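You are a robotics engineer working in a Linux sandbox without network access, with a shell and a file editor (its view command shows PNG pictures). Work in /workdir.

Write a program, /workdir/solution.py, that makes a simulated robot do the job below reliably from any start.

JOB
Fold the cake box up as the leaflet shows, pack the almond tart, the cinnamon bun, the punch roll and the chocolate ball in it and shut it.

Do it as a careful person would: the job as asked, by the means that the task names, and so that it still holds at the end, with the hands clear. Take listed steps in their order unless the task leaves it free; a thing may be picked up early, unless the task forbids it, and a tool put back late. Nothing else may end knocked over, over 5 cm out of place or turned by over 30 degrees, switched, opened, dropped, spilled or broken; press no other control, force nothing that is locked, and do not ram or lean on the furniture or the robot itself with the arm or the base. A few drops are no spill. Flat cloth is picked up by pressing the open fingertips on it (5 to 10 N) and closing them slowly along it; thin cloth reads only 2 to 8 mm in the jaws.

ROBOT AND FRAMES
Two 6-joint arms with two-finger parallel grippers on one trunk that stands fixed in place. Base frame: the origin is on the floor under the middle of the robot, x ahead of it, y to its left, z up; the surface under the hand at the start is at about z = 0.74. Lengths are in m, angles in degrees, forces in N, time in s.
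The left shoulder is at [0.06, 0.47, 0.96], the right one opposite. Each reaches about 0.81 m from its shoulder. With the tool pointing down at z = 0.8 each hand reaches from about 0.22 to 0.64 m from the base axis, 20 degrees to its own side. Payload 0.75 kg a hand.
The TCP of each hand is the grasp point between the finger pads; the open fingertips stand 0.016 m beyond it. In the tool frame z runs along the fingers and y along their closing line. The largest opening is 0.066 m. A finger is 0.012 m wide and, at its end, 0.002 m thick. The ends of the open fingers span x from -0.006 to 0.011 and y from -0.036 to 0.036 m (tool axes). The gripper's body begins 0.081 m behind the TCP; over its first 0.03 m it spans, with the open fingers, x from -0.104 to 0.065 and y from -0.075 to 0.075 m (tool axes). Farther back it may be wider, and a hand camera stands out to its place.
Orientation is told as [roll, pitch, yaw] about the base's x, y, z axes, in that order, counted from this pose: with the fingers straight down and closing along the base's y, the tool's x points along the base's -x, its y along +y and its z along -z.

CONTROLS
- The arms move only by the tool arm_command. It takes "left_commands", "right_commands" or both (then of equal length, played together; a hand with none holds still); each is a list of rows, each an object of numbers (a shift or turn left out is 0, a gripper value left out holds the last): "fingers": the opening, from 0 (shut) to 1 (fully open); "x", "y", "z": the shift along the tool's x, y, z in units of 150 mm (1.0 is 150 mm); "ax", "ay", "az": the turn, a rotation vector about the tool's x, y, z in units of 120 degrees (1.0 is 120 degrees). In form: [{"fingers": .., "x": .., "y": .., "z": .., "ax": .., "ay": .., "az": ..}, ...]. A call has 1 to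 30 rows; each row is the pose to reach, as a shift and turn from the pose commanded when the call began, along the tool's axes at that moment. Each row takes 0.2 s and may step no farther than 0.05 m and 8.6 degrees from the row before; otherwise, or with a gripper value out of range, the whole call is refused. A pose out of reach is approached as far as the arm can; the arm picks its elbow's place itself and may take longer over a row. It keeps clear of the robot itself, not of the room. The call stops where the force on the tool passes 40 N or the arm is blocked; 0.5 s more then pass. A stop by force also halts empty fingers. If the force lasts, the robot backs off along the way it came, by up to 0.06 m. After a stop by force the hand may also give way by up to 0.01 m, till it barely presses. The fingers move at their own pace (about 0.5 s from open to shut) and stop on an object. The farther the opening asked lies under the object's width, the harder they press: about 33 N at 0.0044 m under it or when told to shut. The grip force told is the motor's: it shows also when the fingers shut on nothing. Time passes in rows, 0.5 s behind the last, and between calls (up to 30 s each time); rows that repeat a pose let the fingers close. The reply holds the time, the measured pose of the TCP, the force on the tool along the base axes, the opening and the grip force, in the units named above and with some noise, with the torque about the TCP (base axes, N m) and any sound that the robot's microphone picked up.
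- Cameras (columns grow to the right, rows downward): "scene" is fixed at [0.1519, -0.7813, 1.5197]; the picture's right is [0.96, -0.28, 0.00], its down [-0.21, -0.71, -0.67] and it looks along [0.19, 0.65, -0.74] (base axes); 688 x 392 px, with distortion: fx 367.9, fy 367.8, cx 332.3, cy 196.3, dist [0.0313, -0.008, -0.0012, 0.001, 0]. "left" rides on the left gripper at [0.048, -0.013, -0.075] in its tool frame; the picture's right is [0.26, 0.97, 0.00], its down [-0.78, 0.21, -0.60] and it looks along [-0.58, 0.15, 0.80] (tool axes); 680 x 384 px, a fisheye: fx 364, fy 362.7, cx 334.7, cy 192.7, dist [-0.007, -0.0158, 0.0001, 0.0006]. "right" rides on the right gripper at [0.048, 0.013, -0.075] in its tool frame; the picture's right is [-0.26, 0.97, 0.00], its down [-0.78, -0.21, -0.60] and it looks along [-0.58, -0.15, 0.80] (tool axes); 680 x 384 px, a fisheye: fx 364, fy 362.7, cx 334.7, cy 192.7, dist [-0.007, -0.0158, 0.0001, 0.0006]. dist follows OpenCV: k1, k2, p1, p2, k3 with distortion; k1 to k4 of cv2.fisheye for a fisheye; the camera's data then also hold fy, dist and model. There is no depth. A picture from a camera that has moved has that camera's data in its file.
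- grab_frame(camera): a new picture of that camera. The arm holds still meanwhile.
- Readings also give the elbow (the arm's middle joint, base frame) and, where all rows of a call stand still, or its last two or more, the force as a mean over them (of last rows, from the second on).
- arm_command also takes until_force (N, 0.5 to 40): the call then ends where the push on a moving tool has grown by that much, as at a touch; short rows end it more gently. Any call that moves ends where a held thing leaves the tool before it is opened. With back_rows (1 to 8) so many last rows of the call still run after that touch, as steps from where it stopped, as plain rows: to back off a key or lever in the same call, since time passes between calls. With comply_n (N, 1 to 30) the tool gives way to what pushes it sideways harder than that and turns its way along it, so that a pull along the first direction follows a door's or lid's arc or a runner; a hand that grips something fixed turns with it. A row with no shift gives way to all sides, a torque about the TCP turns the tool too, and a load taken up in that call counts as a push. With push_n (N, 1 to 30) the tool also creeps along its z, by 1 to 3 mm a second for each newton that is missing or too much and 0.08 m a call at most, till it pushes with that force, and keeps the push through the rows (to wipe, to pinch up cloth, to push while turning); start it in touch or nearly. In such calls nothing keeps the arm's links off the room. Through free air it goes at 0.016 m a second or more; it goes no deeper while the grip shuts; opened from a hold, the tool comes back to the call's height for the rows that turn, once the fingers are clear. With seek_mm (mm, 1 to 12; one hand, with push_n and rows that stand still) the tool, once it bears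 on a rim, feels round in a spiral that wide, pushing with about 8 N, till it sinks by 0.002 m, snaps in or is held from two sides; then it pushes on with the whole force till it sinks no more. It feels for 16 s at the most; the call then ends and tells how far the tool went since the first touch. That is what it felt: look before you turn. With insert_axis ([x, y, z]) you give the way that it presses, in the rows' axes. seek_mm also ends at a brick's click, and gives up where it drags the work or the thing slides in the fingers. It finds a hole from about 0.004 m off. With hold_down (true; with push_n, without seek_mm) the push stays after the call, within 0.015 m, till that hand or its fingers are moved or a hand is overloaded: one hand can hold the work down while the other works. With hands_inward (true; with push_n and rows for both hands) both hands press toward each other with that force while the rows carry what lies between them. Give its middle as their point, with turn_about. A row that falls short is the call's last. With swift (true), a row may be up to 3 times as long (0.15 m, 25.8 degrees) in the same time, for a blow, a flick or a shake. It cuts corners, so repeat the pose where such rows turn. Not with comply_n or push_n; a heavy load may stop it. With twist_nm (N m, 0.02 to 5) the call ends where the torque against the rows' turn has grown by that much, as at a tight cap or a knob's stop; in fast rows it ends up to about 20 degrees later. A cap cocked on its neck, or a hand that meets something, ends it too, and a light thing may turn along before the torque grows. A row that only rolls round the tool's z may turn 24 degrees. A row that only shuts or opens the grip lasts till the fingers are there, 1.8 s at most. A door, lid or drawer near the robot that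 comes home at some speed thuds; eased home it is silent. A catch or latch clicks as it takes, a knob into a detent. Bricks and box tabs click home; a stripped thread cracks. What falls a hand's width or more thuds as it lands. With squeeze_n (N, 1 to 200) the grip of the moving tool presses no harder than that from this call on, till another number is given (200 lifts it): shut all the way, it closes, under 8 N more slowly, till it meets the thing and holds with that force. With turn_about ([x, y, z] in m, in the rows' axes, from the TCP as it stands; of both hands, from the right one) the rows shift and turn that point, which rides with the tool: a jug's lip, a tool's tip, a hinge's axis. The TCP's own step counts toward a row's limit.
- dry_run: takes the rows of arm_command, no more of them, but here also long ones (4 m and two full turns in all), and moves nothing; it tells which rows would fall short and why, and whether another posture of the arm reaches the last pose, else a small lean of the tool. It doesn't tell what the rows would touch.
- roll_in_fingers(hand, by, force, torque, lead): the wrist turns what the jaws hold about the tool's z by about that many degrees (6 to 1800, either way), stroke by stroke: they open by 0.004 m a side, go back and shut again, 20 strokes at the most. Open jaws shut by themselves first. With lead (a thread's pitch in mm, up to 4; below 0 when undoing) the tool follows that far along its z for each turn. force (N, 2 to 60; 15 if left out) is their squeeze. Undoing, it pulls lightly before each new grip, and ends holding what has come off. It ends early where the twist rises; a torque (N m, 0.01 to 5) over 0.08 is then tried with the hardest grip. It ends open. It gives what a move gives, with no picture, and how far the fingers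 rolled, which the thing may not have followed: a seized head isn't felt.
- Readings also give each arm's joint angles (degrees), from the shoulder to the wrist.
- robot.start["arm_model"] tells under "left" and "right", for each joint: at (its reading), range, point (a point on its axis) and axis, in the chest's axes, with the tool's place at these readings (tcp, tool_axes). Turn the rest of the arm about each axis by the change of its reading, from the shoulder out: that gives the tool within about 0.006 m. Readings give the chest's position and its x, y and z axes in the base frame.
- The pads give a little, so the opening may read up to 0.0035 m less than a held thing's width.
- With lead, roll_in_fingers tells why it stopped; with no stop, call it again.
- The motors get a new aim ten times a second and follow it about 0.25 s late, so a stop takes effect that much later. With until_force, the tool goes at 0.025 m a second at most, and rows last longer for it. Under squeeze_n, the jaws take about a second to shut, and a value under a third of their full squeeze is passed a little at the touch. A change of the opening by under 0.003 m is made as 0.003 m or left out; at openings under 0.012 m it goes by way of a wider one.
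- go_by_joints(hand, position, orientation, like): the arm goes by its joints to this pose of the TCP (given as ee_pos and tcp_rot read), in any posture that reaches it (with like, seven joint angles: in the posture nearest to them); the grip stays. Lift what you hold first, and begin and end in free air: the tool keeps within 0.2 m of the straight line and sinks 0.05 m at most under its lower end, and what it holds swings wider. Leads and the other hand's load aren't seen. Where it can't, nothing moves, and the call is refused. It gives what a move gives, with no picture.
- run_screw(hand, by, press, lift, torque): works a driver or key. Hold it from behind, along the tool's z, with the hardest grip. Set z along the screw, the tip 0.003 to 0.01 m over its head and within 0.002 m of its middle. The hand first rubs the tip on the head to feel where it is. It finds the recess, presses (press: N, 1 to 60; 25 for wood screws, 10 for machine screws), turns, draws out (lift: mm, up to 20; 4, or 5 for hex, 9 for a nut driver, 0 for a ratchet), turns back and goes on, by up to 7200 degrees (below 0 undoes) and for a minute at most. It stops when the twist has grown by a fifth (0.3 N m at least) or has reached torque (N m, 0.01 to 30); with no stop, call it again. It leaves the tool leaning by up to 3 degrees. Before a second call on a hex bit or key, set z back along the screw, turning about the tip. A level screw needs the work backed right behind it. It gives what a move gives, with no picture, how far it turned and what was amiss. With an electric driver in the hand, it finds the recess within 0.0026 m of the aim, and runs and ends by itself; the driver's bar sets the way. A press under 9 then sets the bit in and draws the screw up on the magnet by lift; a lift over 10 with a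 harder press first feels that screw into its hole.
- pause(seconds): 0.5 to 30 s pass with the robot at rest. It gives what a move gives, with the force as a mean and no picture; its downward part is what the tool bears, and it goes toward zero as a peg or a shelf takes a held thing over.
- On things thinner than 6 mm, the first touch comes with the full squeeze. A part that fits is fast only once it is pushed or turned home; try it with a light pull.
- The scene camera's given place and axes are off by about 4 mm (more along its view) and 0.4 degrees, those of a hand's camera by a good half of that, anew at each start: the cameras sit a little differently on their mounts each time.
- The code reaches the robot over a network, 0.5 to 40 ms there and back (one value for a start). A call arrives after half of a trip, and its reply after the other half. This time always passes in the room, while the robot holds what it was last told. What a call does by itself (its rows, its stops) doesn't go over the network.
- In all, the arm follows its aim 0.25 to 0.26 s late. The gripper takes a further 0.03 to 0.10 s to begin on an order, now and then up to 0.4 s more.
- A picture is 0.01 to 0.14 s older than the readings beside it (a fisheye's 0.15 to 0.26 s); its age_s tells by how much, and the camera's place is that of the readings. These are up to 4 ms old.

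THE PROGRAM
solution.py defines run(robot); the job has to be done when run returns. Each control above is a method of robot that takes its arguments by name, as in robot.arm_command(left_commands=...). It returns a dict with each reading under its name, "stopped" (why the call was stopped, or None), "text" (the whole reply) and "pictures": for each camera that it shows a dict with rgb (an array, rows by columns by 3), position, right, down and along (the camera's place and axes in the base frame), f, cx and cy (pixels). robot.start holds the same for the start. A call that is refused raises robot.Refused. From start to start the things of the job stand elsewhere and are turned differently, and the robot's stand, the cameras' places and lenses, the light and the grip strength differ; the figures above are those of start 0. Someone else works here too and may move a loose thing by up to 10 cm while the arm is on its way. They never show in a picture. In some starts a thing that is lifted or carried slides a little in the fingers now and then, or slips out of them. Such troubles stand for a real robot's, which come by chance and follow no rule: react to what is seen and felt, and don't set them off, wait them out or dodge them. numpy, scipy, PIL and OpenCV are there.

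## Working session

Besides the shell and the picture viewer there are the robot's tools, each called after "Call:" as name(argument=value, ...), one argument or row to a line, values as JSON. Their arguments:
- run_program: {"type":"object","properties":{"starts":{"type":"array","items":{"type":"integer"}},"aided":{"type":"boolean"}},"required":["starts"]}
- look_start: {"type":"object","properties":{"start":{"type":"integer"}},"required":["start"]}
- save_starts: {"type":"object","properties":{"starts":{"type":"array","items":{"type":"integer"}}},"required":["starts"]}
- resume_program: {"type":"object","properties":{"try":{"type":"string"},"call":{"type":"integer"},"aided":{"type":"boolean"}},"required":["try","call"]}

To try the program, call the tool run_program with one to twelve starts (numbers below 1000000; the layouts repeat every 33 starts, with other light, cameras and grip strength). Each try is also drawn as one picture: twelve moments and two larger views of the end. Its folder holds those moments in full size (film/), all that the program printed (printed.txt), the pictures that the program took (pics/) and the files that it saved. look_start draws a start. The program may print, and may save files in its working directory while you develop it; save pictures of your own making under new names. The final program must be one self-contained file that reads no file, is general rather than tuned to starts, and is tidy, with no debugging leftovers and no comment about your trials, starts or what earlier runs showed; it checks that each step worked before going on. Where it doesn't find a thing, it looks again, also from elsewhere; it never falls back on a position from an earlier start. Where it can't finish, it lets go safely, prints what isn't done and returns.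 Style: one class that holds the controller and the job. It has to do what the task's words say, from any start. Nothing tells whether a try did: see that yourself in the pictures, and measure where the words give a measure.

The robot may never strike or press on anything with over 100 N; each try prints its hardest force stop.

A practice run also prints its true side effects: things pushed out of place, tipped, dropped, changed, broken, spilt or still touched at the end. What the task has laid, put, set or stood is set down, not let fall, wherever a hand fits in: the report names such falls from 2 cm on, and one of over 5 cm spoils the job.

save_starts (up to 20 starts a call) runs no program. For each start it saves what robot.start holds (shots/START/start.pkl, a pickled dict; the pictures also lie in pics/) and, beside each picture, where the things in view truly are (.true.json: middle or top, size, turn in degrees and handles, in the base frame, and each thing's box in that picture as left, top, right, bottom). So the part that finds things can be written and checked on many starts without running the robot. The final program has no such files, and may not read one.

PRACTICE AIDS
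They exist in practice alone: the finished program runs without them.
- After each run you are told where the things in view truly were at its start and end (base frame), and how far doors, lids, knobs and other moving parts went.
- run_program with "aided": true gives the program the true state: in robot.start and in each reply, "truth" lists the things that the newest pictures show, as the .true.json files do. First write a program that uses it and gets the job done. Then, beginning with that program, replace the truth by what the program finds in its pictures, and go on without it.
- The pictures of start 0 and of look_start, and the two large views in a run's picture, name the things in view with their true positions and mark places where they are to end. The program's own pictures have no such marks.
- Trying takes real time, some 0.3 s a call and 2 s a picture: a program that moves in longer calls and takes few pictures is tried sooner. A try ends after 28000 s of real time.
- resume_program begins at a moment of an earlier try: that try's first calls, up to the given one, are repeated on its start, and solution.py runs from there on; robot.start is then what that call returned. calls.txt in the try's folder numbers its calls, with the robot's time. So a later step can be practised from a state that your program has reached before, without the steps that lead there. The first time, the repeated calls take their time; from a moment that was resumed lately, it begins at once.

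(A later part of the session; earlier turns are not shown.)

```bash
cd /workdir && ls && wc -l core.py job.py dev.py dev_old.py && cat core.py
```

```text
__pycache__
cal.pkl
cal1.py
cal2.py
cal3.py
core.py
core_old.py
dev.py
dev_old.py
fing.py
fing2.py
fing3.py
fing4.py
job.py
kin.py
lay.py
lib.py
mont.py
mosaic.py
pics
plat.py
rect.py
runs
shots
show.py
solution.py
start0
tab.py
tab2.py
v
vis0.py
  509 core.py
  231 job.py
   61 dev.py
  154 dev_old.py
  955 total
import cv2
import numpy as np
from scipy.ndimage import map_coordinates
from scipy.spatial.transform import Rotation

# Lengths are in millimetres and angles in degrees, except in calls to the robot.
TABLE = 740.0
HANDS = ('left', 'right')
SIDE = {'right': 1, 'left': -1}
DOWN = np.diag([-1.0, 1.0, -1.0])
EX, EY, EZ = np.eye(3)

# The arm: upper arm (forward, up), forearm, wrist to TCP.
UPPER, FORE, HAND = np.array([59.6, 0.0, 300.0]), 300.0, 199.7
TIP = np.array([3.7, 0.0, 16.0])
# Silhouette lines of the finger nearer to the hand camera and of the farther one.
FINGER_LINES = np.array([
    [[[9, 4.4, 14], [14, 18.1, -14]], [[7, -0.2, 16], [1.5, -0.25, 16]], [[-1.45, 0, 14], [-3.95, 0, -14]]],
    [[[9, 5.6, 14], [14, 20.5, -14]], [[7, -0.25, 16], [1.5, -0.25, 16]], [[-1.15, 0, 14], [-7.0, 0, -14]]]])


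class Trouble(Exception):
    """A step could not be done."""


def mirrored(half):
    return half + [(-x, y) for x, y in half[::-1]]


def blank():
    """The panels of the box: name -> (parent, point on the crease, crease axis, outline), lying flat.

    The origin is the middle of the floor; y runs towards the lid and x towards the right side.
    """
    panels = {
        'floor': (None, (0, 0), (1, 0), mirrored([(83.5, -87.1), (83.5, 87.1)])),
        'front': ('floor', (0, -87.1), (-1, 0), mirrored([(84.3, -139.2), (84.3, -87.1)])),
        'top': ('front', (0, -139.2), (-1, 0), mirrored([(81.3, -143.9), (82.5, -139.2)])),
        'inner': ('top', (0, -143.9), (-1, 0), mirrored(
            [(29.5, -194.5), (30.5, -196.2), (62, -196.2), (63, -194.5), (78.5, -194.5), (81.3, -143.9)])),
        'back': ('floor', (0, 87.1), (1, 0), mirrored([(83, 87.1), (83, 139.3)])),
        'lid': ('back', (0, 139.3), (1, 0), mirrored([(80.3, 139.3), (80.3, 307)])),
        'flap': ('lid', (0, 307), (1, 0), mirrored([(75, 307), (64, 352.4)])),
    }
    for s, tag in ((1, '+'), (-1, '-')):
        for name, parent, point, axis, outline in (
                ('side', 'floor', (83.5, 0), (0, -s), [(83.5, -84.7), (135.6, -84.7), (135.6, 84.7), (83.5, 84.7)]),
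                ('ear', 'side' + tag, (110, -84.7), (-1, 0),
                 [(86, -144.4), (124.5, -144.4), (134.5, -126), (134.5, -84.7), (86, -84.7)]),
                ('heel', 'side' + tag, (110, 84.7), (1, 0),
                 [(86.3, 84.7), (134.5, 84.7), (134.5, 122.5), (124.3, 142), (86.3, 142)]),
                ('wing', 'lid', (80.3, 222), (0, -s),
                 [(80.3, 143.8), (88, 146.5), (96, 152), (110.3, 168), (124.3, 192), (124.3, 284.6), (80.3, 302)])):
            panels[name + tag] = (parent, (s * point[0], point[1]), axis, [(s * x, y) for x, y in outline][::s])
    return panels


PANELS = blank()
NAMES = list(PANELS)
SLOTS = [[(s * 28, -84), (s * 28, -80.3), (s * 64.5, -80.3), (s * 64.5, -84)][::s] for s in (1, -1)]

# Layout of the estimated state: for each arm its joint offsets, base shift and camera mount;
# the scene camera's mount; the box's place (x, y, yaw) and its creases; the error of one picture.
ARM = {'left': 0, 'right': 15}
SCENE, BOX, SHOT, SIZE = 30, 36, 52, 58
CREASE = {name: BOX + 2 + i for i, name in enumerate(NAMES) if i}


def turn(axis, angle=None):
    """Rotation matrix about a unit axis, or of a rotation vector."""
    axis = np.asarray(axis, float)
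    return cv2.Rodrigues(np.radians(axis if angle is None else axis * angle))[0]


def turn_vector(R):
    return Rotation.from_matrix(R).as_rotvec(degrees=True)


def unit(v):
    v = np.asarray(v, float)
    return v / (np.linalg.norm(v, axis=-1, keepdims=True) + 1e-12)


def wrap(angle):
    return (angle + 180) % 360 - 180


def chain(hand, q):
    """TCP, tool axes and the (point, axis) of each joint at joint angles q."""
    s = SIDE[hand]
    shoulder = np.array([60.0, -470.0 * s, 960.0])
    A = turn(EZ, s * q[0])
    elbow = shoulder + A @ turn(EY, q[1]) @ UPPER
    F = A @ turn(EY, q[1] + q[2])
    wrist = elbow + FORE * F[:, 2]
    G = F @ turn(EZ, s * q[3])
    R = G @ turn(EY, q[4]) @ turn(EZ, s * q[5])
    joints = [(shoulder, s * EZ), (shoulder, A[:, 1]), (elbow, A[:, 1]),
              (wrist, s * F[:, 2]), (wrist, G[:, 1]), (wrist, s * R[:, 2])]
    return wrist + HAND * R[:, 2], R, joints


def solve(hand, p, R, like=None):
    """Joint angles of a tool pose, in the wrist posture nearest to `like`; None out of reach."""
    s = SIDE[hand]
    w = p - HAND * R[:, 2] - [60.0, -470.0 * s, 960.0]
    d, upper = np.linalg.norm(w), np.linalg.norm(UPPER)
    if not 60 < d < upper + FORE:
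        return None
    heading, slope = np.degrees([np.arctan2(w[1], w[0]), np.arctan2(np.hypot(w[0], w[1]), w[2])])
    lift = slope - np.degrees(np.arccos((upper ** 2 + d * d - FORE ** 2) / (2 * upper * d))
                              + np.arctan2(UPPER[0], UPPER[2]))
    fore = slope + np.degrees(np.arccos((FORE ** 2 + d * d - upper ** 2) / (2 * FORE * d)))
    M = (turn(EZ, heading) @ turn(EY, fore)).T @ R
    bend, roll = np.degrees([np.arccos(np.clip(M[2, 2], -1, 1)), np.arctan2(M[1, 2], M[0, 2])])
    if like is not None and abs(wrap(s * roll - like[3])) > 90:
        bend, roll = -bend, wrap(roll + 180)
    N = (turn(EZ, roll) @ turn(EY, bend)).T @ M
    return np.array([s * heading, lift, fore - lift, s * roll, bend, s * np.degrees(np.arctan2(N[1, 0], N[0, 0]))])


def servo_error(hand, q, press=0.0):
    """How far each joint sags past its command while the tool presses down, and how far friction holds it back."""
    p, R, joints = chain(hand, q)
    shoulder, elbow, wrist = joints[0][0], joints[2][0], joints[3][0]
    weights = [(shoulder + 0.65 * (elbow - shoulder), 8.8, 1), (elbow + 0.6 * (wrist - elbow), 8.3, 2),
               (wrist + R @ [-8, 0, 90], 7.4, 5), (p + R @ TIP, -press, 5)]
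    load = np.array([sum(w * (a[1] * (c[0] - o[0]) - a[0] * (c[1] - o[1])) for c, w, k in weights if k >= j) / 1000
                     for j, (o, a) in enumerate(joints)])
    return load * [0, 0.152, 0.145, 0.85, 0.8, 0], np.array([0.24, 0.3 + 0.055 * abs(load[1]), 0.46, 0.15, 0.1, 0.38])


def project(lens, position, axes, points):
    """Pixels of points for a camera at `position` whose `axes` are its right, down and along."""
    x, y, z = np.moveaxis((points - position) @ axes, -1, 0)
    k = lens['dist']
    if lens['model'] == 'fisheye':
        r = np.hypot(x, y) + 1e-9
        t = np.arctan2(r, z)
        scale = t * np.polyval([k[3], k[2], k[1], k[0], 1], t * t) / r
        u, v, unseen = x * scale, y * scale, t > 1.35
    else:
        x, y = x / np.maximum(z, 1), y / np.maximum(z, 1)
        r = x * x + y * y
        scale = np.polyval([k[4], k[1], k[0], 1], r)
        u = x * scale + 2 * k[2] * x * y + k[3] * (r + 2 * x * x)
        v = y * scale + 2 * k[3] * x * y + k[2] * (r + 2 * y * y)
        unseen = r > 2.5
    pixels = np.stack([u * lens['f'] + lens['cx'], v * lens['fy'] + lens['cy']], -1)
    pixels[unseen] = -1000
    return pixels


def panel_frames(x):
    """For each panel the rotation and shift that take its flat coordinates to the base frame."""
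    frames = {'floor': (turn(EZ, x[BOX + 2]), np.array([x[BOX], x[BOX + 1], TABLE + 1]))}
    for name in NAMES[1:]:
        parent, point, axis, _ = PANELS[name]
        R, t = frames[parent]
        folded = R @ turn([*axis, 0], x[CREASE[name]])
        frames[name] = folded, t + (R - folded) @ [*point, 0]
    return frames


def inside(outline, points):
    a = np.asarray(outline, float)
    b = np.roll(a, -1, 0)
    x, y = points[:, :1], points[:, 1:2]
    spans = (a[:, 1] > y) != (b[:, 1] > y)
    return (spans & (x < a[:, 0] + (y - a[:, 1]) * (b[:, 0] - a[:, 0]) / (b[:, 1] - a[:, 1] + 1e-9))).sum(1) % 2 == 1


def first_hit(frames, origin, points):
    """Distance along the rays from origin through the points to the nearest card, and that panel's index."""
    rays = unit(points - origin)
    depth, which = np.full(len(rays), np.inf), np.full(len(rays), -1)
    for i, name in enumerate(NAMES):
        R, t = frames[name]
        o, d = (origin - t) @ R, rays @ R
        s = -o[2] / np.where(abs(d[:, 2]) < 1e-9, 1e-9, d[:, 2])
        at = o[:2] + s[:, None] * d[:, :2]
        hit = (s > 0) & (s < depth) & inside(PANELS[name][3], at)
        if not i:
            hit &= ~inside(SLOTS[0], at) & ~inside(SLOTS[1], at)
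        depth[hit], which[hit] = s[hit], i
    return depth, which


def edge_samples(step=5.0):
    """Points along all panel edges: panel index, flat place, direction and inward normal."""
    index, place, along = [], [], []
    for i, outline in list(enumerate(p[3] for p in PANELS.values())) + [(0, s) for s in SLOTS]:
        corners = np.array(outline, float)
        for a, b in zip(corners, np.roll(corners, -1, 0)):
            length = np.linalg.norm(b - a)
            count = int((length - 3) / step)
            for k in range(count):
                index.append(i)
                place.append([*(a + unit(b - a) * (1.5 + (length - 3) * (k + 0.5) / count)), 0])
                along.append([*unit(b - a), 0])
    return np.array(index), np.array(place), np.array(along), np.cross(EZ, along)


EDGE_PANEL, EDGE_PLACE, EDGE_ALONG, EDGE_INWARD = edge_samples()


class Core:
    def __init__(self, robot):
        self.robot = robot
        self.reading = robot.start
        self.x = np.zeros(SIZE)
        arm = [1, 0.7, 0.7, 3, 3, 4, 6, 6, 4, 0.9, 0.9, 3.4, 0.25, 0.25, 0.25]
        self.P = np.diag(np.square(arm * 2 + [4, 4, 10, 0.5, 0.5, 0.5] + [15, 15, 3] + [0.01] * 13 + [1] * 6))
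        self.aim = {}
        self.way = {hand: np.zeros(6) for hand in HANDS}
        self.goal = {}
        self.press = {hand: 0.0 for hand in HANDS}
        self.gap = {hand: 66.0 for hand in HANDS}
        self.calls = 0  # DEV

    # ---- where the hands and cameras truly are

    def joints(self, hand):
        r = self.reading
        R = Rotation.from_euler('xyz', r[hand + '_tcp_rot'], degrees=True).as_matrix() @ DOWN
        told = np.delete(r[hand + '_joint angles'], 2)
        q = solve(hand, 1000 * np.array(r[hand + '_ee_pos']), R, told)
        return told if q is None or abs(q - told).max() > 0.5 else q

    def tool(self, hand, q=None, x=None):
        x = (self.x if x is None else x)[ARM[hand]:]
        p, R, _ = chain(hand, (self.joints(hand) if q is None else q) + x[:6])
        return p + x[6:9], R

    def joints_for(self, hand, p, R, like=None):
        x = self.x[ARM[hand]:]
        q = solve(hand, p - x[6:9], R, like)
        return None if q is None else q - x[:6]

    def opening(self, hand):
        return 1000 * self.reading[hand + '_opening']

    @staticmethod
    def mount(hand, x):
        """Place and axes of a hand's camera in its tool frame."""
        s, x = SIDE[hand], x[ARM[hand]:]
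        axes = np.array([[-0.2560 * s, -0.7757, -0.5768], [0.9667, -0.2054 * s, -0.1527 * s], [0, -0.5967, 0.8025]])
        return np.array([48, 12.45 * s, -74.6]) + axes @ x[9:12], axes @ turn(x[12:15])

    def camera(self, shot, x=None):
        x = self.x if x is None else x
        if shot['name'] == 'scene':
            axes = np.c_[shot['right'], shot['down'], shot['along']]
            return 1000 * np.array(shot['position']) + axes @ x[SCENE:SCENE + 3], axes @ turn(x[SCENE + 3:SCENE + 6])
        p, R = self.tool(shot['name'], shot['joints'], x)
        place, axes = self.mount(shot['name'], x)
        return p + R @ place + x[SHOT:SHOT + 3], turn(x[SHOT + 3:SHOT + 6]) @ R @ axes

    def call(self, control, **arguments):
        self.calls += 1  # DEV
        reply = getattr(self.robot, control)(**arguments)
        if 'time' in reply:
            self.reading = reply
        self.reply = reply  # DEV
        return reply

    def photo(self, name):
        if name != 'scene':
            self.call('pause', seconds=0.5)
        shot = dict(self.call('grab_frame', camera=name)['pictures'][name], name=name)
        if name != 'scene':
            shot['joints'], shot['opening'] = self.joints(name), self.opening(name)
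        self.x[SHOT:] = 0
        self.P[SHOT:], self.P[:, SHOT:] = 0, 0
        self.P[SHOT:, SHOT:] = np.diag(np.square([0.5] * 3 + [0.12] * 3))
        return shot

    # ---- fitting the model to pictures

    def fit(self, shot, find_edges, rounds=7, free=None):
        """Updates the state from the edges in one picture; returns the share of the expected edges that agree.

        find_edges(x) gives a function from a state to pixels, the edges' normals there, and a search along those.
        """
        x, P = self.x.copy(), self.P.copy()
        information = np.linalg.inv(self.P)
        for k in range(rounds):
            spread = P + self.P * 0.3 ** k
            pixels, normal, search = find_edges(x)
            if len(normal) < 8:
                return 0.0
            here = pixels(x)
            J = np.zeros((len(here), SIZE))
            for i in free or self.free(shot):
                J[:, i] = ((pixels(x + 0.01 * np.eye(SIZE)[i]) - here) * normal).sum(1) / 0.01
            sigma = np.sqrt(np.einsum('ij,jk,ik->i', J, spread, J))
            offset, found, expected = search(here, np.clip(2.5 * sigma + 2.5, 3, 45))
            step = np.zeros(SIZE)
            for scale in (1, 0.5, 0.25, 0.25):
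                noise = np.hypot(0.7, scale * sigma)
                weight = found / (1 + ((offset - J @ step) / noise) ** 2) / (4 * noise ** 2)
                P = np.linalg.inv(information + J.T @ (J * weight[:, None]))
                step = P @ (J.T @ (weight * offset) - information @ (x - self.x))
            x = x + step
        self.x, self.P = x, (P + P.T) / 2
        self.debug = here, normal, offset, found  # DEV
        return float((found & expected & (abs(offset - J @ step) < 1.5)).sum() / max(expected.sum(), 20))

    def free(self, shot):
        own = range(SCENE, BOX) if shot['name'] == 'scene' else \
            [*range(ARM[shot['name']], ARM[shot['name']] + 15), *range(SHOT, SIZE)]
        return [*own, *(i for i in range(BOX, SHOT) if self.P[i, i] > 0.001)]

    @staticmethod
    def profiles(image, pixels, normal, reach=48, outside=0.0):
        steps = np.arange(-reach, reach + 0.1, 0.5)
        at = pixels[:, None] + normal[:, None] * steps[:, None]
        return steps, map_coordinates(image, [at[..., 1], at[..., 0]], order=1, cval=outside)

    @staticmethod
    def best_step(steps, score, width, least):
        """The strongest peak of each row of scores within the width, preferring near ones."""
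        peak = (score[:, 1:-1] >= score[:, :-2]) & (score[:, 1:-1] > score[:, 2:]) & (score[:, :-2] > 0) & (score[:, 2:] > 0)
        near = np.clip(1 - 0.5 * (steps[1:-1] / width[:, None]) ** 2, 0, 1) * (abs(steps[1:-1]) <= width[:, None])
        rated = np.where(peak & (score[:, 1:-1] > least), np.minimum(score[:, 1:-1], 6 * least) * near + 0.01 * score[:, 1:-1] * (near > 0), 0)
        k, i = rated.argmax(1) + 1, np.arange(len(score))
        a, b, c = score[i, k - 1], score[i, k], score[i, k + 1]
        return steps[k] + np.clip(0.25 * (a - c) / np.minimum(a - 2 * b + c, -1e-9), -0.5, 0.5), rated.max(1) > 0

    def fit_fingers(self, shot):
        hand = shot['name']
        points, along, core = [], [], []
        for s, lines in zip((SIDE[hand], -SIDE[hand]), FINGER_LINES):
            pad = np.array([0, s * shot['opening'] / 2, 0])
            for a, b in lines * [1, s, 1]:
                for t in np.linspace(0, 1, 10 if abs(a[2] - b[2]) else 5):
                    points.append(pad + a + t * (b - a))
                    along.append(unit(b - a))
                    core.append(pad + [4, 0.5 * s, 0])
        points, along, core = np.array(points), np.array(along), np.array(core)
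        grey = cv2.GaussianBlur(shot['rgb'].astype(np.float32).mean(2), (0, 0), 0.7)

        def find_edges(x):
            def pixels(state, at=points):
                return project(shot, *self.mount(hand, state), at)
            normal = unit(pixels(x, points + 0.1 * along) - pixels(x)) @ [[0, -1], [1, 0]]
            normal *= -np.sign(((pixels(x, core) - pixels(x)) * normal).sum(1))[:, None]

            def search(here, width):
                steps, values = self.profiles(grey, here, normal)
                rise = (values[:, 4:] - values[:, :-4]) * (values[:, :-4] < 0.6 * values[:, 4:])
                return *self.best_step(steps[2:-2], rise, width, 20), np.ones(len(here), bool)
            return pixels, normal, search
        return self.fit(shot, find_edges)

    def box_edges(self, shot):
        rgb = cv2.GaussianBlur(shot['rgb'].astype(np.float32), (0, 0), 0.8)
        tint = np.log((rgb[..., 0] + 8) / (rgb[..., 2] + 8))
        blue, light = np.log(rgb[..., 2] + 8), np.log(rgb.mean(2) + 8)
        bright = rgb.max(2)
        dark = cv2.dilate((bright < 0.27 * np.percentile(bright, 90)).astype(np.float32), np.ones((5, 5)))
        height, width_ = bright.shape

        def find_edges(x, panels=NAMES):
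            frames = panel_frames(x)
            eye, axes = self.camera(shot, x)
            R = np.array([frames[n][0] for n in NAMES])[EDGE_PANEL]
            shift = np.array([frames[n][1] for n in NAMES])[EDGE_PANEL]
            points = np.einsum('nij,nj->ni', R, EDGE_PLACE) + shift
            along, inward = np.einsum('nij,nj->ni', R, EDGE_ALONG), np.einsum('nij,nj->ni', R, EDGE_INWARD)
            ray, distance = unit(points - eye), np.linalg.norm(points - eye, axis=1)
            across = unit(np.cross(ray, along))
            facing = (across * inward).sum(1)
            across *= np.sign(facing)[:, None]
            # The silhouette is the edge of whichever face of the card lies farther out.
            place = EDGE_PLACE - 0.8 * np.sign((across * R[:, :, 2]).sum(1))[:, None] * EZ
            gap = across * (distance * 1.6 / shot['f'])[:, None]
            depth_in, own = first_hit(frames, eye, points + gap)
            depth_out, behind = first_hit(frames, eye, points - gap)
            far_out = first_hit(frames, eye, points - 2.2 * gap)[1]
            uv = project(shot, eye, axes, points)
            seen = (own == EDGE_PANEL) & (abs(facing) > 0.1) & (uv > 3).all(1) & (uv < [width_ - 4, height - 4]).all(1)
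            outline = (behind < 0) & (far_out < 0)
            normals = np.array([frames[n][0][:, 2] for n in NAMES])
            bent = abs((normals[behind] * R[:, :, 2]).sum(1)) < 0.85
            overlap = (behind >= 0) & (far_out == behind) & (depth_out > distance + 8) & bent
            use = seen & (outline | overlap) & np.isin(EDGE_PANEL, [NAMES.index(n) for n in panels])
            panel, place, outline = EDGE_PANEL[use], place[use], outline[use]
            normal = unit(project(shot, eye, axes, points[use] + 0.1 * along[use]) - uv[use]) @ [[0, -1], [1, 0]]
            normal *= np.sign(((project(shot, eye, axes, (points + gap)[use]) - uv[use]) * normal).sum(1))[:, None]

            def pixels(state):
                moved = panel_frames(state)
                turned = np.array([moved[n][0] for n in NAMES])[panel]
                at = np.einsum('nij,nj->ni', turned, place) + np.array([moved[n][1] for n in NAMES])[panel]
                return project(shot, *self.camera(shot, state), at)

            def search(here, width):
                def rise(image):
                    values = self.profiles(image, here, normal)[1]
                    return values[:, 6:] - values[:, :-6]
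                steps, hidden = self.profiles(dark, here, normal, outside=1.0)
                score = np.where(outline[:, None], np.minimum(rise(tint), -2 * rise(blue)),
                                 abs(rise(light)) * (abs(rise(tint)) < 0.2))
                score[(hidden[:, 6:] > 0) | (hidden[:, :-6] > 0)] = 0
                clear = hidden[:, abs(steps) < 3].max(1, initial=0) == 0
                return *self.best_step(steps[3:-3], score, width, 0.08), clear & outline
            return pixels, normal, search
        return find_edges

    def fit_box(self, shot):
        return self.fit(shot, self.box_edges(shot))

    def loosen(self, shift=0.0, yaw=0.0):
        for i, sigma in [(BOX, shift), (BOX + 1, shift), (BOX + 2, yaw)]:
            self.P[i, i] += sigma ** 2

    def expect(self, name, angle, sigma):
        i = CREASE[name]
        self.x[i] = angle
        self.P[i], self.P[:, i] = 0, 0
        self.P[i, i] = sigma ** 2

    # ---- moving

    def jump(self, hand, q):
        """Goes by the joints to these angles, which also fixes the pose commanded."""
        way = np.sign(q - self.joints(hand))
        sag, friction = servo_error(hand, q)
        aim = q - sag + friction * way
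        p, R, _ = chain(hand, aim)
        position, orientation = np.round(p / 1000, 5), Rotation.from_matrix(R @ DOWN).as_euler('xyz', degrees=True)
        self.call('go_by_joints', hand=hand, position=position.tolist(), orientation=orientation.tolist(),
                  like=np.insert(q, 2, 0).tolist())
        self.aim[hand], self.way[hand], self.goal[hand] = aim, way, q

    def send(self, plans, **options):
        """Plays rows of (joint aims, opening in mm or None) for one or both hands; False if they were stopped."""
        steps = {hand: [] for hand in plans}
        for hand, plan in plans.items():
            last = self.aim[hand]
            for aim, opening in plan:
                (p0, R0, _), (p, R, _) = chain(hand, last), chain(hand, aim)
                parts = int(max(np.linalg.norm(p - p0) / 46, np.linalg.norm(turn_vector(R0.T @ R)) / 8.2)) + 1
                steps[hand] += [(last + (aim - last) * (k + 1) / parts, opening) for k in range(parts)]
                last = aim
        count = max(map(len, steps.values()))
        for first in range(0, count, 30):
            commands = {}
            for hand, plan in steps.items():
                p0, R0, _ = chain(hand, self.aim[hand])
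                rows = []
                for k in range(first, min(first + 30, count)):
                    aim, opening = plan[min(k, len(plan) - 1)]
                    p, R, _ = chain(hand, aim)
                    row = dict(zip(('x', 'y', 'z', 'ax', 'ay', 'az'),
                                   [*((p - p0) @ R0 / 150).tolist(), *(turn_vector(R0.T @ R) / 120).tolist()]))
                    if opening is not None:
                        row['fingers'] = float(np.clip(opening / 66, 0, 1))
                    rows.append(row)
                commands[hand + '_commands'] = rows
                self.aim[hand] = aim
            if self.call('arm_command', **commands, **options)['stopped']:
                self.note('STOP ' + self.reading['stopped'], hand)  # DEV
                for hand in plans:
                    self.aim[hand] = self.goal[hand] = self.joints(hand)
                    self.way[hand], self.press[hand], self.gap[hand] = np.zeros(6), 0.0, self.opening(hand)
                return False
        return True

    def plan(self, hand, poses, speed=25.0, spin=6.5, press=0.0, jaws=66.0, steady=False):
        """Rows that take the tool through (TCP, axes, opening) poses, making up for sag and friction."""
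        q, rows = self.goal[hand], []
        p0, R0 = self.tool(hand, q)
        way, before, pressed = self.way[hand], self.gap[hand], self.press[hand]
        for p, R, opening in poses:
            twist = turn_vector(R @ R0.T)
            opening = before if opening is None else opening
            count = int(np.ceil(max(1, np.linalg.norm(p - p0) / speed, np.linalg.norm(twist) / spin,
                                    abs(press - pressed) / 6, abs(opening - before) / jaws)))
            for t in np.arange(1, count + 1) / count:
                new = self.joints_for(hand, p0 + t * (p - p0), turn(twist * t) @ R0, q)
                if new is None:
                    raise Trouble('a place is out of reach')
                way = np.where((abs(new - q) > 0.02) & (not steady), np.sign(new - q), way)
                q = new
                sag, friction = servo_error(hand, q, pressed + t * (press - pressed))
                rows.append((q - sag + friction * way, before + t * (opening - before)))
            p0, R0, before, pressed = p, R, opening, press
        self.goal[hand], self.way[hand], self.press[hand], self.gap[hand] = q, way, press, before
        return rows

    def move(self, hand, poses, speed=25.0, spin=6.5, press=0.0, jaws=66.0, steady=False, wait=0, **options):
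        rows = self.plan(hand, poses, speed, spin, press, jaws, steady)
        return self.send({hand: rows + rows[-1:] * wait}, **options)

    def trim(self, hand, tolerance=0.7, tries=4):
        """Nudges the joints until the tool has come to its goal."""
        goal = self.goal[hand]
        friction = servo_error(hand, goal)[1]
        for _ in range(tries):
            error = goal - self.joints(hand)
            off = abs(error) * [9, 9, 6, 3.5, 3.5, 1] > 0.6 * tolerance
            if not off.any():
                break
            way = np.where(off, np.sign(error), self.way[hand])
            aim = self.aim[hand] + off * error + 0.8 * friction * (way - self.way[hand])
            self.way[hand] = way
            self.send({hand: [(aim, None)] * 2})
```

```bash
cd /workdir && cat job.py dev.py solution.py
```

```text
from core import *

# For each flap that is lifted off the table: the creases it turns by, its width, and where along it to work.
FLAPS = {'side+': (['side+'], 52.1, 0), 'side-': (['side-'], 52.1, 0), 'inner': (['top', 'inner'], 53.0, 0),
         'wing+': (['wing+'], 44.0, -15), 'wing-': (['wing-'], 44.0, 15), 'flap': (['flap'], 45.4, 0)}


def family(name):
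    """A panel and all that hang on it."""
    return [name] + [m for n in NAMES if PANELS[n][0] == name for m in family(n)]


def settled(angle):
    """Where a crease springs back to from a fold by this angle."""
    return max(0.0, 0.57 * (angle - 11))


class Job(Core):
    # ---- the box's frame

    def at(self, point):
        R, t = panel_frames(self.x)['floor']
        return t - EZ + R @ np.array(point, float)

    def along(self, direction):
        return turn(EZ, self.x[BOX + 2]) @ np.array(direction, float)

    def angle(self, *creases):
        return sum(self.x[CREASE[name]] for name in creases)

    def grip(self, hand):
        return self.reading[hand + '_gripper_force']

    # ---- looking at the box

    def locate(self, hand, shift=5.0, yaw=2.0, guesses=({},), doubt=4.0):
        """Takes a picture and finds the box in it, starting from each guess of some creases' angles."""
        shot = self.photo(hand)
        find_edges = self.box_edges(shot)
        self.loosen(shift, yaw)
        x, P, fits = self.x, self.P, []
        for guess in guesses:
            self.x, self.P = x.copy(), P.copy()
            for name, angle in guess.items():
                self.expect(name, angle, doubt)
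            prior = self.P.copy()
            free = [BOX, BOX + 1, BOX + 2] + [CREASE[name] for name in guess]
            fits.append((self.fit(shot, find_edges, 5, free) if len(guesses) > 1 else 0, self.x, prior))
        self.scores = [round(f[0], 2) for f in fits]  # DEV
        _, best, self.P = max(fits, key=lambda fit: fit[0])
        self.x = np.r_[x[:BOX], best[BOX:SHOT], x[SHOT:]]
        share = self.fit(shot, find_edges)
        self.seen(shot, share, guesses[0])  # DEV
        if share < 0.7:
            self.x, self.P = x, P
        return share >= 0.7

    def inspect(self, p, R, shift=5.0, yaw=2.0, guesses=({},), doubt=4.0, hand='right'):
        """Finds the box from above a place, or failing that from elsewhere."""
        for k, (height, spin) in enumerate([(170, 0), (220, 35), (220, -35), (150, 70)]):
            self.hover(hand, p, turn(EZ, spin) @ R, height)
            if self.locate(hand, shift * (1 + k), yaw * (1 + k), guesses, doubt):
                return
        raise Trouble('the box is not found')

    # ---- simple moves

    def hover(self, hand, p, R, height=110.0):
        """Rises clear of the box and goes over a place."""
        p0, R0 = self.tool(hand, self.goal[hand])
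        if p0[2] < TABLE + 105 or self.gap[hand] < 66:
            above = np.r_[p0[:2], max(p0[2], TABLE + 110)]
            self.move(hand, [(above, R0, None), (above, R0, 66)], speed=40)
        q = self.joints_for(hand, np.r_[p[:2], TABLE + height], R)
        if q is None:
            raise Trouble('a place is out of reach')
        if abs(q - self.goal[hand]).max() > 0.5:
            self.jump(hand, q)

    def park(self, hand):
        p0, R0 = self.tool(hand, self.goal.get(hand))
        if hand in self.goal and p0[2] < TABLE + 150:
            self.move(hand, [(np.r_[p0[:2], TABLE + 160], R0, None)])
        self.jump(hand, solve(hand, np.array([300, -400 * SIDE[hand], 1000.0]), DOWN))

    def upright(self, hand, p, across):
        """Axes of a tool that points down and closes along a direction, with the wrist turned least."""
        choices = [np.c_[np.cross(s * across, -EZ), s * across, -EZ] for s in (1, -1)]
        joints = [self.joints_for(hand, p, R) for R in choices]
        if joints[0] is None:
            raise Trouble('a place is out of reach')
        return choices[int(abs(joints[1][5]) < abs(joints[0][5]))]

    def drag(self, place, tolerance=12.0):
        """Slides the flat blank to (x, y) with the right hand's open fingertips pressed on its floor."""
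        hand = 'right'
        for _ in range(5):
            way = np.r_[place - self.x[BOX:BOX + 2], 0]
            if np.linalg.norm(way) < tolerance:
                return
            R = self.upright(hand, self.at([0, 0, 30]), self.along(EY))
            p = self.at([0, 0, 3.4]) - R @ TIP
            self.hover(hand, p, R)
            self.move(hand, [(p + 22 * EZ, R, 66), (p + 5 * EZ, R, 66)])
            self.move(hand, [(p, R, 66)], speed=3, press=16, wait=1)
            start = self.tool(hand)[0]
            self.move(hand, [(p + way + 5 * unit(way), R, 66)], speed=10, press=16, wait=1)
            p = self.tool(hand)[0]
            self.move(hand, [(p + 6 * EZ, R, 66)], speed=4)
            self.x[BOX:BOX + 2] += (p - start)[:2]
            self.inspect(p, R, 8, 3)
        raise Trouble('the blank does not slide to its place')

    # ---- folding flaps that lie flat

    def crease(self, name):
        """The point on the table under a flap's crease where it is worked, and the way out over the flap."""
        creases, _, offset = FLAPS[name]
        parent, _, axis, _ = PANELS[creases[0]]
        R, t = panel_frames(self.x)[parent]
        point = np.mean([PANELS[c][1] for c in creases], 0) + offset * np.array(axis)
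        return np.r_[(t + R @ [*point, 0])[:2], TABLE], unit(np.cross(EZ, R @ [*axis, 0]))

    def stance(self, name):
        """Poses with one fingertip `inset` behind a flap's crease and the other beyond the flap, rolled inward."""
        crease, out = self.crease(name)
        R0 = self.upright('right', crease + 30 * EZ, out)
        inner = -np.sign(R0[:, 1] @ out)

        def pose(inset, z, roll, span, opening=None):
            rolled = turn(np.cross(out, EZ), roll) @ R0
            tip = crease - inset * out + (z + 3.4) * EZ
            return tip - rolled @ (TIP + [0, inner * span / 2, 0]), rolled, span if opening is None else opening
        return pose

    def bear_down(self, hand, pose, force):
        """Comes down onto a pose and presses there until the arm reads this force."""
        self.move(hand, [pose], speed=3, press=0.7 * force, wait=1)
        for _ in range(3):
            missing = force - self.reading[hand + '_contact_force'][2]
            if abs(missing) < 2 or self.reading['stopped']:
                break
            self.move(hand, [pose], press=min(self.press[hand] + 1.2 * missing, 55), steady=True, wait=1)

    def set_tips(self, pose, inset, span, force, drop=1.25):
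        """Sets the inner fingertip on the card and the outer one `drop` lower; returns the roll for that."""
        roll = -np.degrees(drop / span)
        self.move('right', [pose(inset, 25, roll, span), pose(inset, 4, roll, span)])
        self.trim('right')
        self.bear_down('right', pose(inset, 0, roll, span), force)
        return roll

    def pressed(self, poses, **options):
        """Moves the right hand on while it keeps its press."""
        return self.move('right', poses, press=self.press['right'], steady=True, **options)

    def take_off(self, opening):
        """Eases the press, opens the fingers and draws them away along their length."""
        for _ in range(2):
            p, R = self.tool('right')
            p = p + (3 + 0.5 * abs(R[2, 1]) * (opening - self.opening('right'))) * EZ
            if self.move('right', [(p, R, opening), (p, R, opening), (p + 25 * EZ - 50 * R[:, 2], R, opening)]):
                return

    def follow_tips(self, name):
        """Takes the crease to lie just beyond the inner fingertip, which drags the blank a little."""
        p, R = self.tool('right')
        crease, out = self.crease(name)
        tip = min((p + R @ (TIP + [0, s * self.opening('right') / 2, 0]) - crease) @ out for s in (1, -1))
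        self.x[BOX:BOX + 2] += (tip + 3) * out[:2]

    def prise(self, name, attempt):
        """Lifts a flat flap: its edge is squeezed toward a fingertip behind the crease, and the hand rolls."""
        width, inset = FLAPS[name][1], 6.5
        self.hover('right', *self.stance(name)(inset, 0, 0, 55)[:2], 70)
        self.locate('right', 1, 0.3)
        pose = self.stance(name)
        roll = self.set_tips(pose, inset, width + inset + 3, 29, (1.25, 0.7, 1.8)[attempt % 3])
        self.note('down', name=name)  # DEV
        span, squeeze = width + inset - 2.5, width + inset - 6
        self.pressed([pose(inset, 0, roll, span, squeeze)], wait=1)
        self.note('squeeze', name=name)  # DEV
        self.pressed([pose(inset, 0, 22, span - 1, squeeze)], spin=4.5)  # DEV
        self.note('rolled', name=name)  # DEV
        self.pressed([pose(inset, 0, 44, span - 2, squeeze)], spin=4.5)
        self.note('rolled', name=name)  # DEV
        self.follow_tips(name)
        self.take_off(min(66, width + 12))

    def lever(self, name):
        """Folds a flap whose edge stands off the table: closes on it as far as it gives way, then rolls."""
        creases, width, _ = FLAPS[name]
        pose, inset, angle = self.stance(name), 8, self.angle(*creases)
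        self.hover('right', *pose(inset, 0, 0, 55)[:2])
        span = width * np.cos(np.radians(angle)) + inset
        self.set_tips(pose, inset, min(66, span + 6), 25, 0)
        self.note('down', name=name)  # DEV
        for _ in range(3):
            if angle > 32:
                self.pressed([pose(inset, 0, 0, inset, inset - 1)], jaws=3.5, wait=1)
                span = inset - 1
            else:
                span -= 4
                self.pressed([pose(inset, 0, 0, span + 2, span)], wait=1)
            self.note('closed', name=name)  # DEV
            self.pressed([pose(inset, 0, 43, span + 1, span)], spin=5.5)
            self.note('rolled', name=name)  # DEV
            self.pressed([pose(inset, 0, 0, span + 1, span)])
            self.note('back', name=name)  # DEV
            if angle > 32 or not self.press['right']:
                break
            angle = settled(angle + 46)
            span = width * np.cos(np.radians(angle)) + inset - 2
        self.follow_tips(name)
        self.take_off(min(66, span + 22))

    def lift_flap(self, name):
        creases, failed = FLAPS[name][0], 0
        angles = [self.angle(*creases)]
        for _ in range(10):
            guesses = [{crease: angle / len(creases) for crease in creases} for angle in angles]
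            self.inspect(*self.stance(name)(7, 0, 0, 55)[:2], guesses=guesses, doubt=6 / len(creases))
            angle, angles = self.angle(*creases), range(0, 73, 12)
            if angle > 52:
                return
            if angle < 9:
                self.prise(name, failed)
                failed += 1
            else:
                self.lever(name)
        raise Trouble(f'the {name} does not come up')
from job import *
import pickle,os,glob,time
np.set_printoptions(precision=1,suppress=True,linewidth=220)
TN={'front':'front wall','top':'wall top','inner':'inner wall','back':'back wall','lid':'lid','flap':'lid flap','side+':'right side','side-':'left side','ear+':'right front ear','ear-':'left front ear','heel+':'right back ear','heel-':'left back ear','wing+':'right lid wing','wing-':'left lid wing'}
class Dev(Job):
    def T(s): return {t['name']:t for t in getattr(s,'reply',s.reading).get('truth',[])}
    def true_angles(s):
        T=s.T();return {k:T['cake box '+v]['now'] for k,v in TN.items() if 'cake box '+v in T}
    def true_x(s):
        T=s.T();x=s.x.copy()
        for k,v in s.true_angles().items(): x[CREASE[k]]=v
        F=panel_frames(np.r_[np.zeros(BOX+3),x[BOX+3:]]);a=[];b=[]
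        PV={'side+':(83.5,0),'side-':(-83.5,0),'front':(0,-87.1),'back':(0,87.1),'lid':(0,139.3),'top':(0,-139.2),'flap':(0,307)}
        for k,v in PV.items():
            t=T.get('cake box '+TN[k])
            if t: R,o=F[k];a.append((R@[*v,0]+o)[:2]);b.append(1000*np.array(t['pivot'][:2]))
        if 'cake box' in T: a.append([0,0]);b.append(1000*np.array(T['cake box']['centre'][:2]))
        if len(a)<2: return x
        a=np.array(a)@[1,1j];b=np.array(b)@[1,1j]
        r=((b-b.mean())*np.conj(a-a.mean())).sum();r/=abs(r);o=b.mean()-r*a.mean()
        x[BOX:BOX+3]=[o.real,o.imag,x[BOX+2]+wrap(np.degrees(np.angle(r))-x[BOX+2])];return x
    def track(s): s.x=s.true_x()
    def note(s,tag,hand='right',name=None):
        x=s.true_x();p,Rt=s.tool(hand);op=s.opening(hand);r=s.reading;a=s.true_angles();F=np.array(r[hand+'_contact_force'])
        tips=[p+Rt@(TIP+[0,k*op/2,0]) for k in (1,-1)];extra=[l for l in r['text'].split('\n') if 'sound' in l or 'hear' in l]
        if name in FLAPS:
            cr=FLAPS[name][0];parent,_,ax,_=PANELS[cr[0]];R,t=panel_frames(x)[parent];c=t+R@[*np.mean([PANELS[k][1] for k in cr],0),0];u=unit(np.cross(EZ,R@[*ax,0.]))
            tips=sorted([(round(float((v-c)@u),1),round(float(v[2]-TABLE),1)) for v in tips])
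            print(f'[{s.calls}] {name} {tag}: in {tips[0]} out {tips[1]} op {op:.1f} g {s.grip(hand)} F {F@u:.0f},{F[2]:.0f} |',*[a.get(n) for n in (['front']+cr if name=='inner' else cr)],*extra)
        else:
            R,t=panel_frames(x)['floor'];b=s.T().get('cake box',{})
            print(f'[{s.calls}] {tag}: tips',*[(v-t)@R+EZ for v in tips],f'op {op:.1f} g {s.grip(hand)} F',np.round(F@R),'| box',x[BOX:BOX+3],b.get('tilt',''),{k:round(v) for k,v in a.items() if (k in name if name else abs(v)>2)},*extra)
    def seen(s,shot,share,creases=()):
        x=s.true_x();a=s.true_angles()
        print(f'[{s.calls}] see {shot["name"]} {share:.2f} box',s.x[BOX:BOX+3],'err',(s.x-x)[BOX:BOX+3],{k:(round(s.angle(k)),round(a.get(k,-99))) for k in CREASE if k in creases or abs(s.angle(k)-a.get(k,s.angle(k)))>3},s.scores if len(getattr(s,'scores',[]))>1 else '')
        s.draw(shot)
    def draw(s,shot,tag=''):
        im=(255*(shot['rgb'][...,::-1]/255.)**0.8).astype(np.uint8);im=cv2.resize(im,None,fx=2,fy=2,interpolation=cv2.INTER_CUBIC)
        here,n,off,found=s.debug
        for u,v,o,f in zip(here,n,off,found):
            cv2.circle(im,tuple(np.int32(u*2+.5)),3,(0,200,0) if f and abs(o)<1.5 else (0,0,255) if f else (255,0,0),-1)
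        cv2.putText(im,str(s.calls),(5,40),0,1.4,(0,255,0),3)
        cv2.imwrite(f'fit_{s.calls:04d}{tag}.jpg',im)
    def photo(s,name):
        shot=super().photo(name);pickle.dump((shot,s.x.copy(),s.P.copy(),s.true_x(),s.T()),open(f'shot_{s.calls:04d}.pkl','wb'));return shot
    def save(s,tag=''):
        d={k:v for k,v in s.__dict__.items() if k not in('robot',)};pickle.dump(d,open(f'state_{s.calls}.pkl','wb'));print('checkpoint',tag,s.calls,'t',s.reading['time'])
    def load(s,run,call):
        d=pickle.load(open(glob.glob(f'/workdir/runs/{run:03d}_*/state_{call}.pkl')[0],'rb'));s.__dict__.update(d)
    def start(s):
        b=s.T()['cake box'];s.x[BOX:BOX+3]=[b['centre'][0]*1000,b['centre'][1]*1000,b['yaw']%360]
        for h in HANDS: s.park(h)
        sh=s.photo('scene');s.seen(sh,s.fit_box(sh))
        for h in ('right','left'):
            for k,(Y,z,yaw,tilt) in enumerate([(40,200,0,(0,10)),(-30,130,-50,(15,0)),(-80,110,50,(-15,-10)),(60,150,100,(0,-20)),(-100,120,-95,(0,0)),(0,120,0,(10,25))] if h=='right' else [(-230,200,90,(-15,0)),(-200,130,40,(-25,0)),(-200,110,-10,(-30,-10)),(-230,130,130,(-10,0)),(-170,120,-60,(-35,0))]):
                R=turn([tilt[0],tilt[1],0])@turn(EZ,yaw)@DOWN;q=s.joints_for(h,s.at([10 if h=='right' else 60,Y,z]),R)
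                if q is None or q[1]>66 or abs(q[5])>170: print('skip',k);continue
                s.jump(h,q);sh=s.photo(h)
                if k<2: a=s.fit_fingers(sh)
                s.seen(sh,s.fit_box(sh))
            print(s.x[ARM[h]:ARM[h]+15]);s.park(h)
import sys;sys.path.insert(0,'/workdir')
from dev import *
def run(robot):
    s=Dev(robot);s.load(36,182);h='right'
    def dry(p,R):
        p0,R0,_=chain(h,s.aim[h])
        row=dict(zip(('x','y','z','ax','ay','az'),[*((p-R@TIP-p0)@R0/150).tolist(),*(turn_vector(R0.T@R)/120).tolist()]))
        return robot.dry_run(right_commands=[row])
    s.hover(h,np.array([330,-200,0.]),turn(EZ,90)@DOWN,130)
    r=dry(np.array([240,-200,740.]),turn(EZ,90)@DOWN);print(r.keys(),r['text'])
    r=dry(np.array([340,-200,740.]),turn(EZ,90)@DOWN);print(r['text']);ok=r['text']
    for y in (-50,-200,-330,-450):
      for yaw,lean,z in ((90,0,0),(90,0,-25),(90,0,30),(90,-15,30),(0,0,0),(0,0,40),(180,0,0),(180,0,40)):
        R=turn(EY,lean)@turn(EZ,yaw)@DOWN;lo,hi=150,340
        for _ in range(6):
            m=(lo+hi)/2
            t=dry(np.array([m,y,740.+z]),R)['text']
            if 'short' in t and t!=ok: lo=m
            else: hi=m
        print(y,yaw,lean,z,round(hi),end=' | ')
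      print()
    pose=s.stance('side+');s.hover(h,*pose(6,0,0,60)[:2],70);s.move(h,[pose(6,25,0,60),pose(6,4,0,60)]);print(s.reading['text'],s.reading['stopped'])
```

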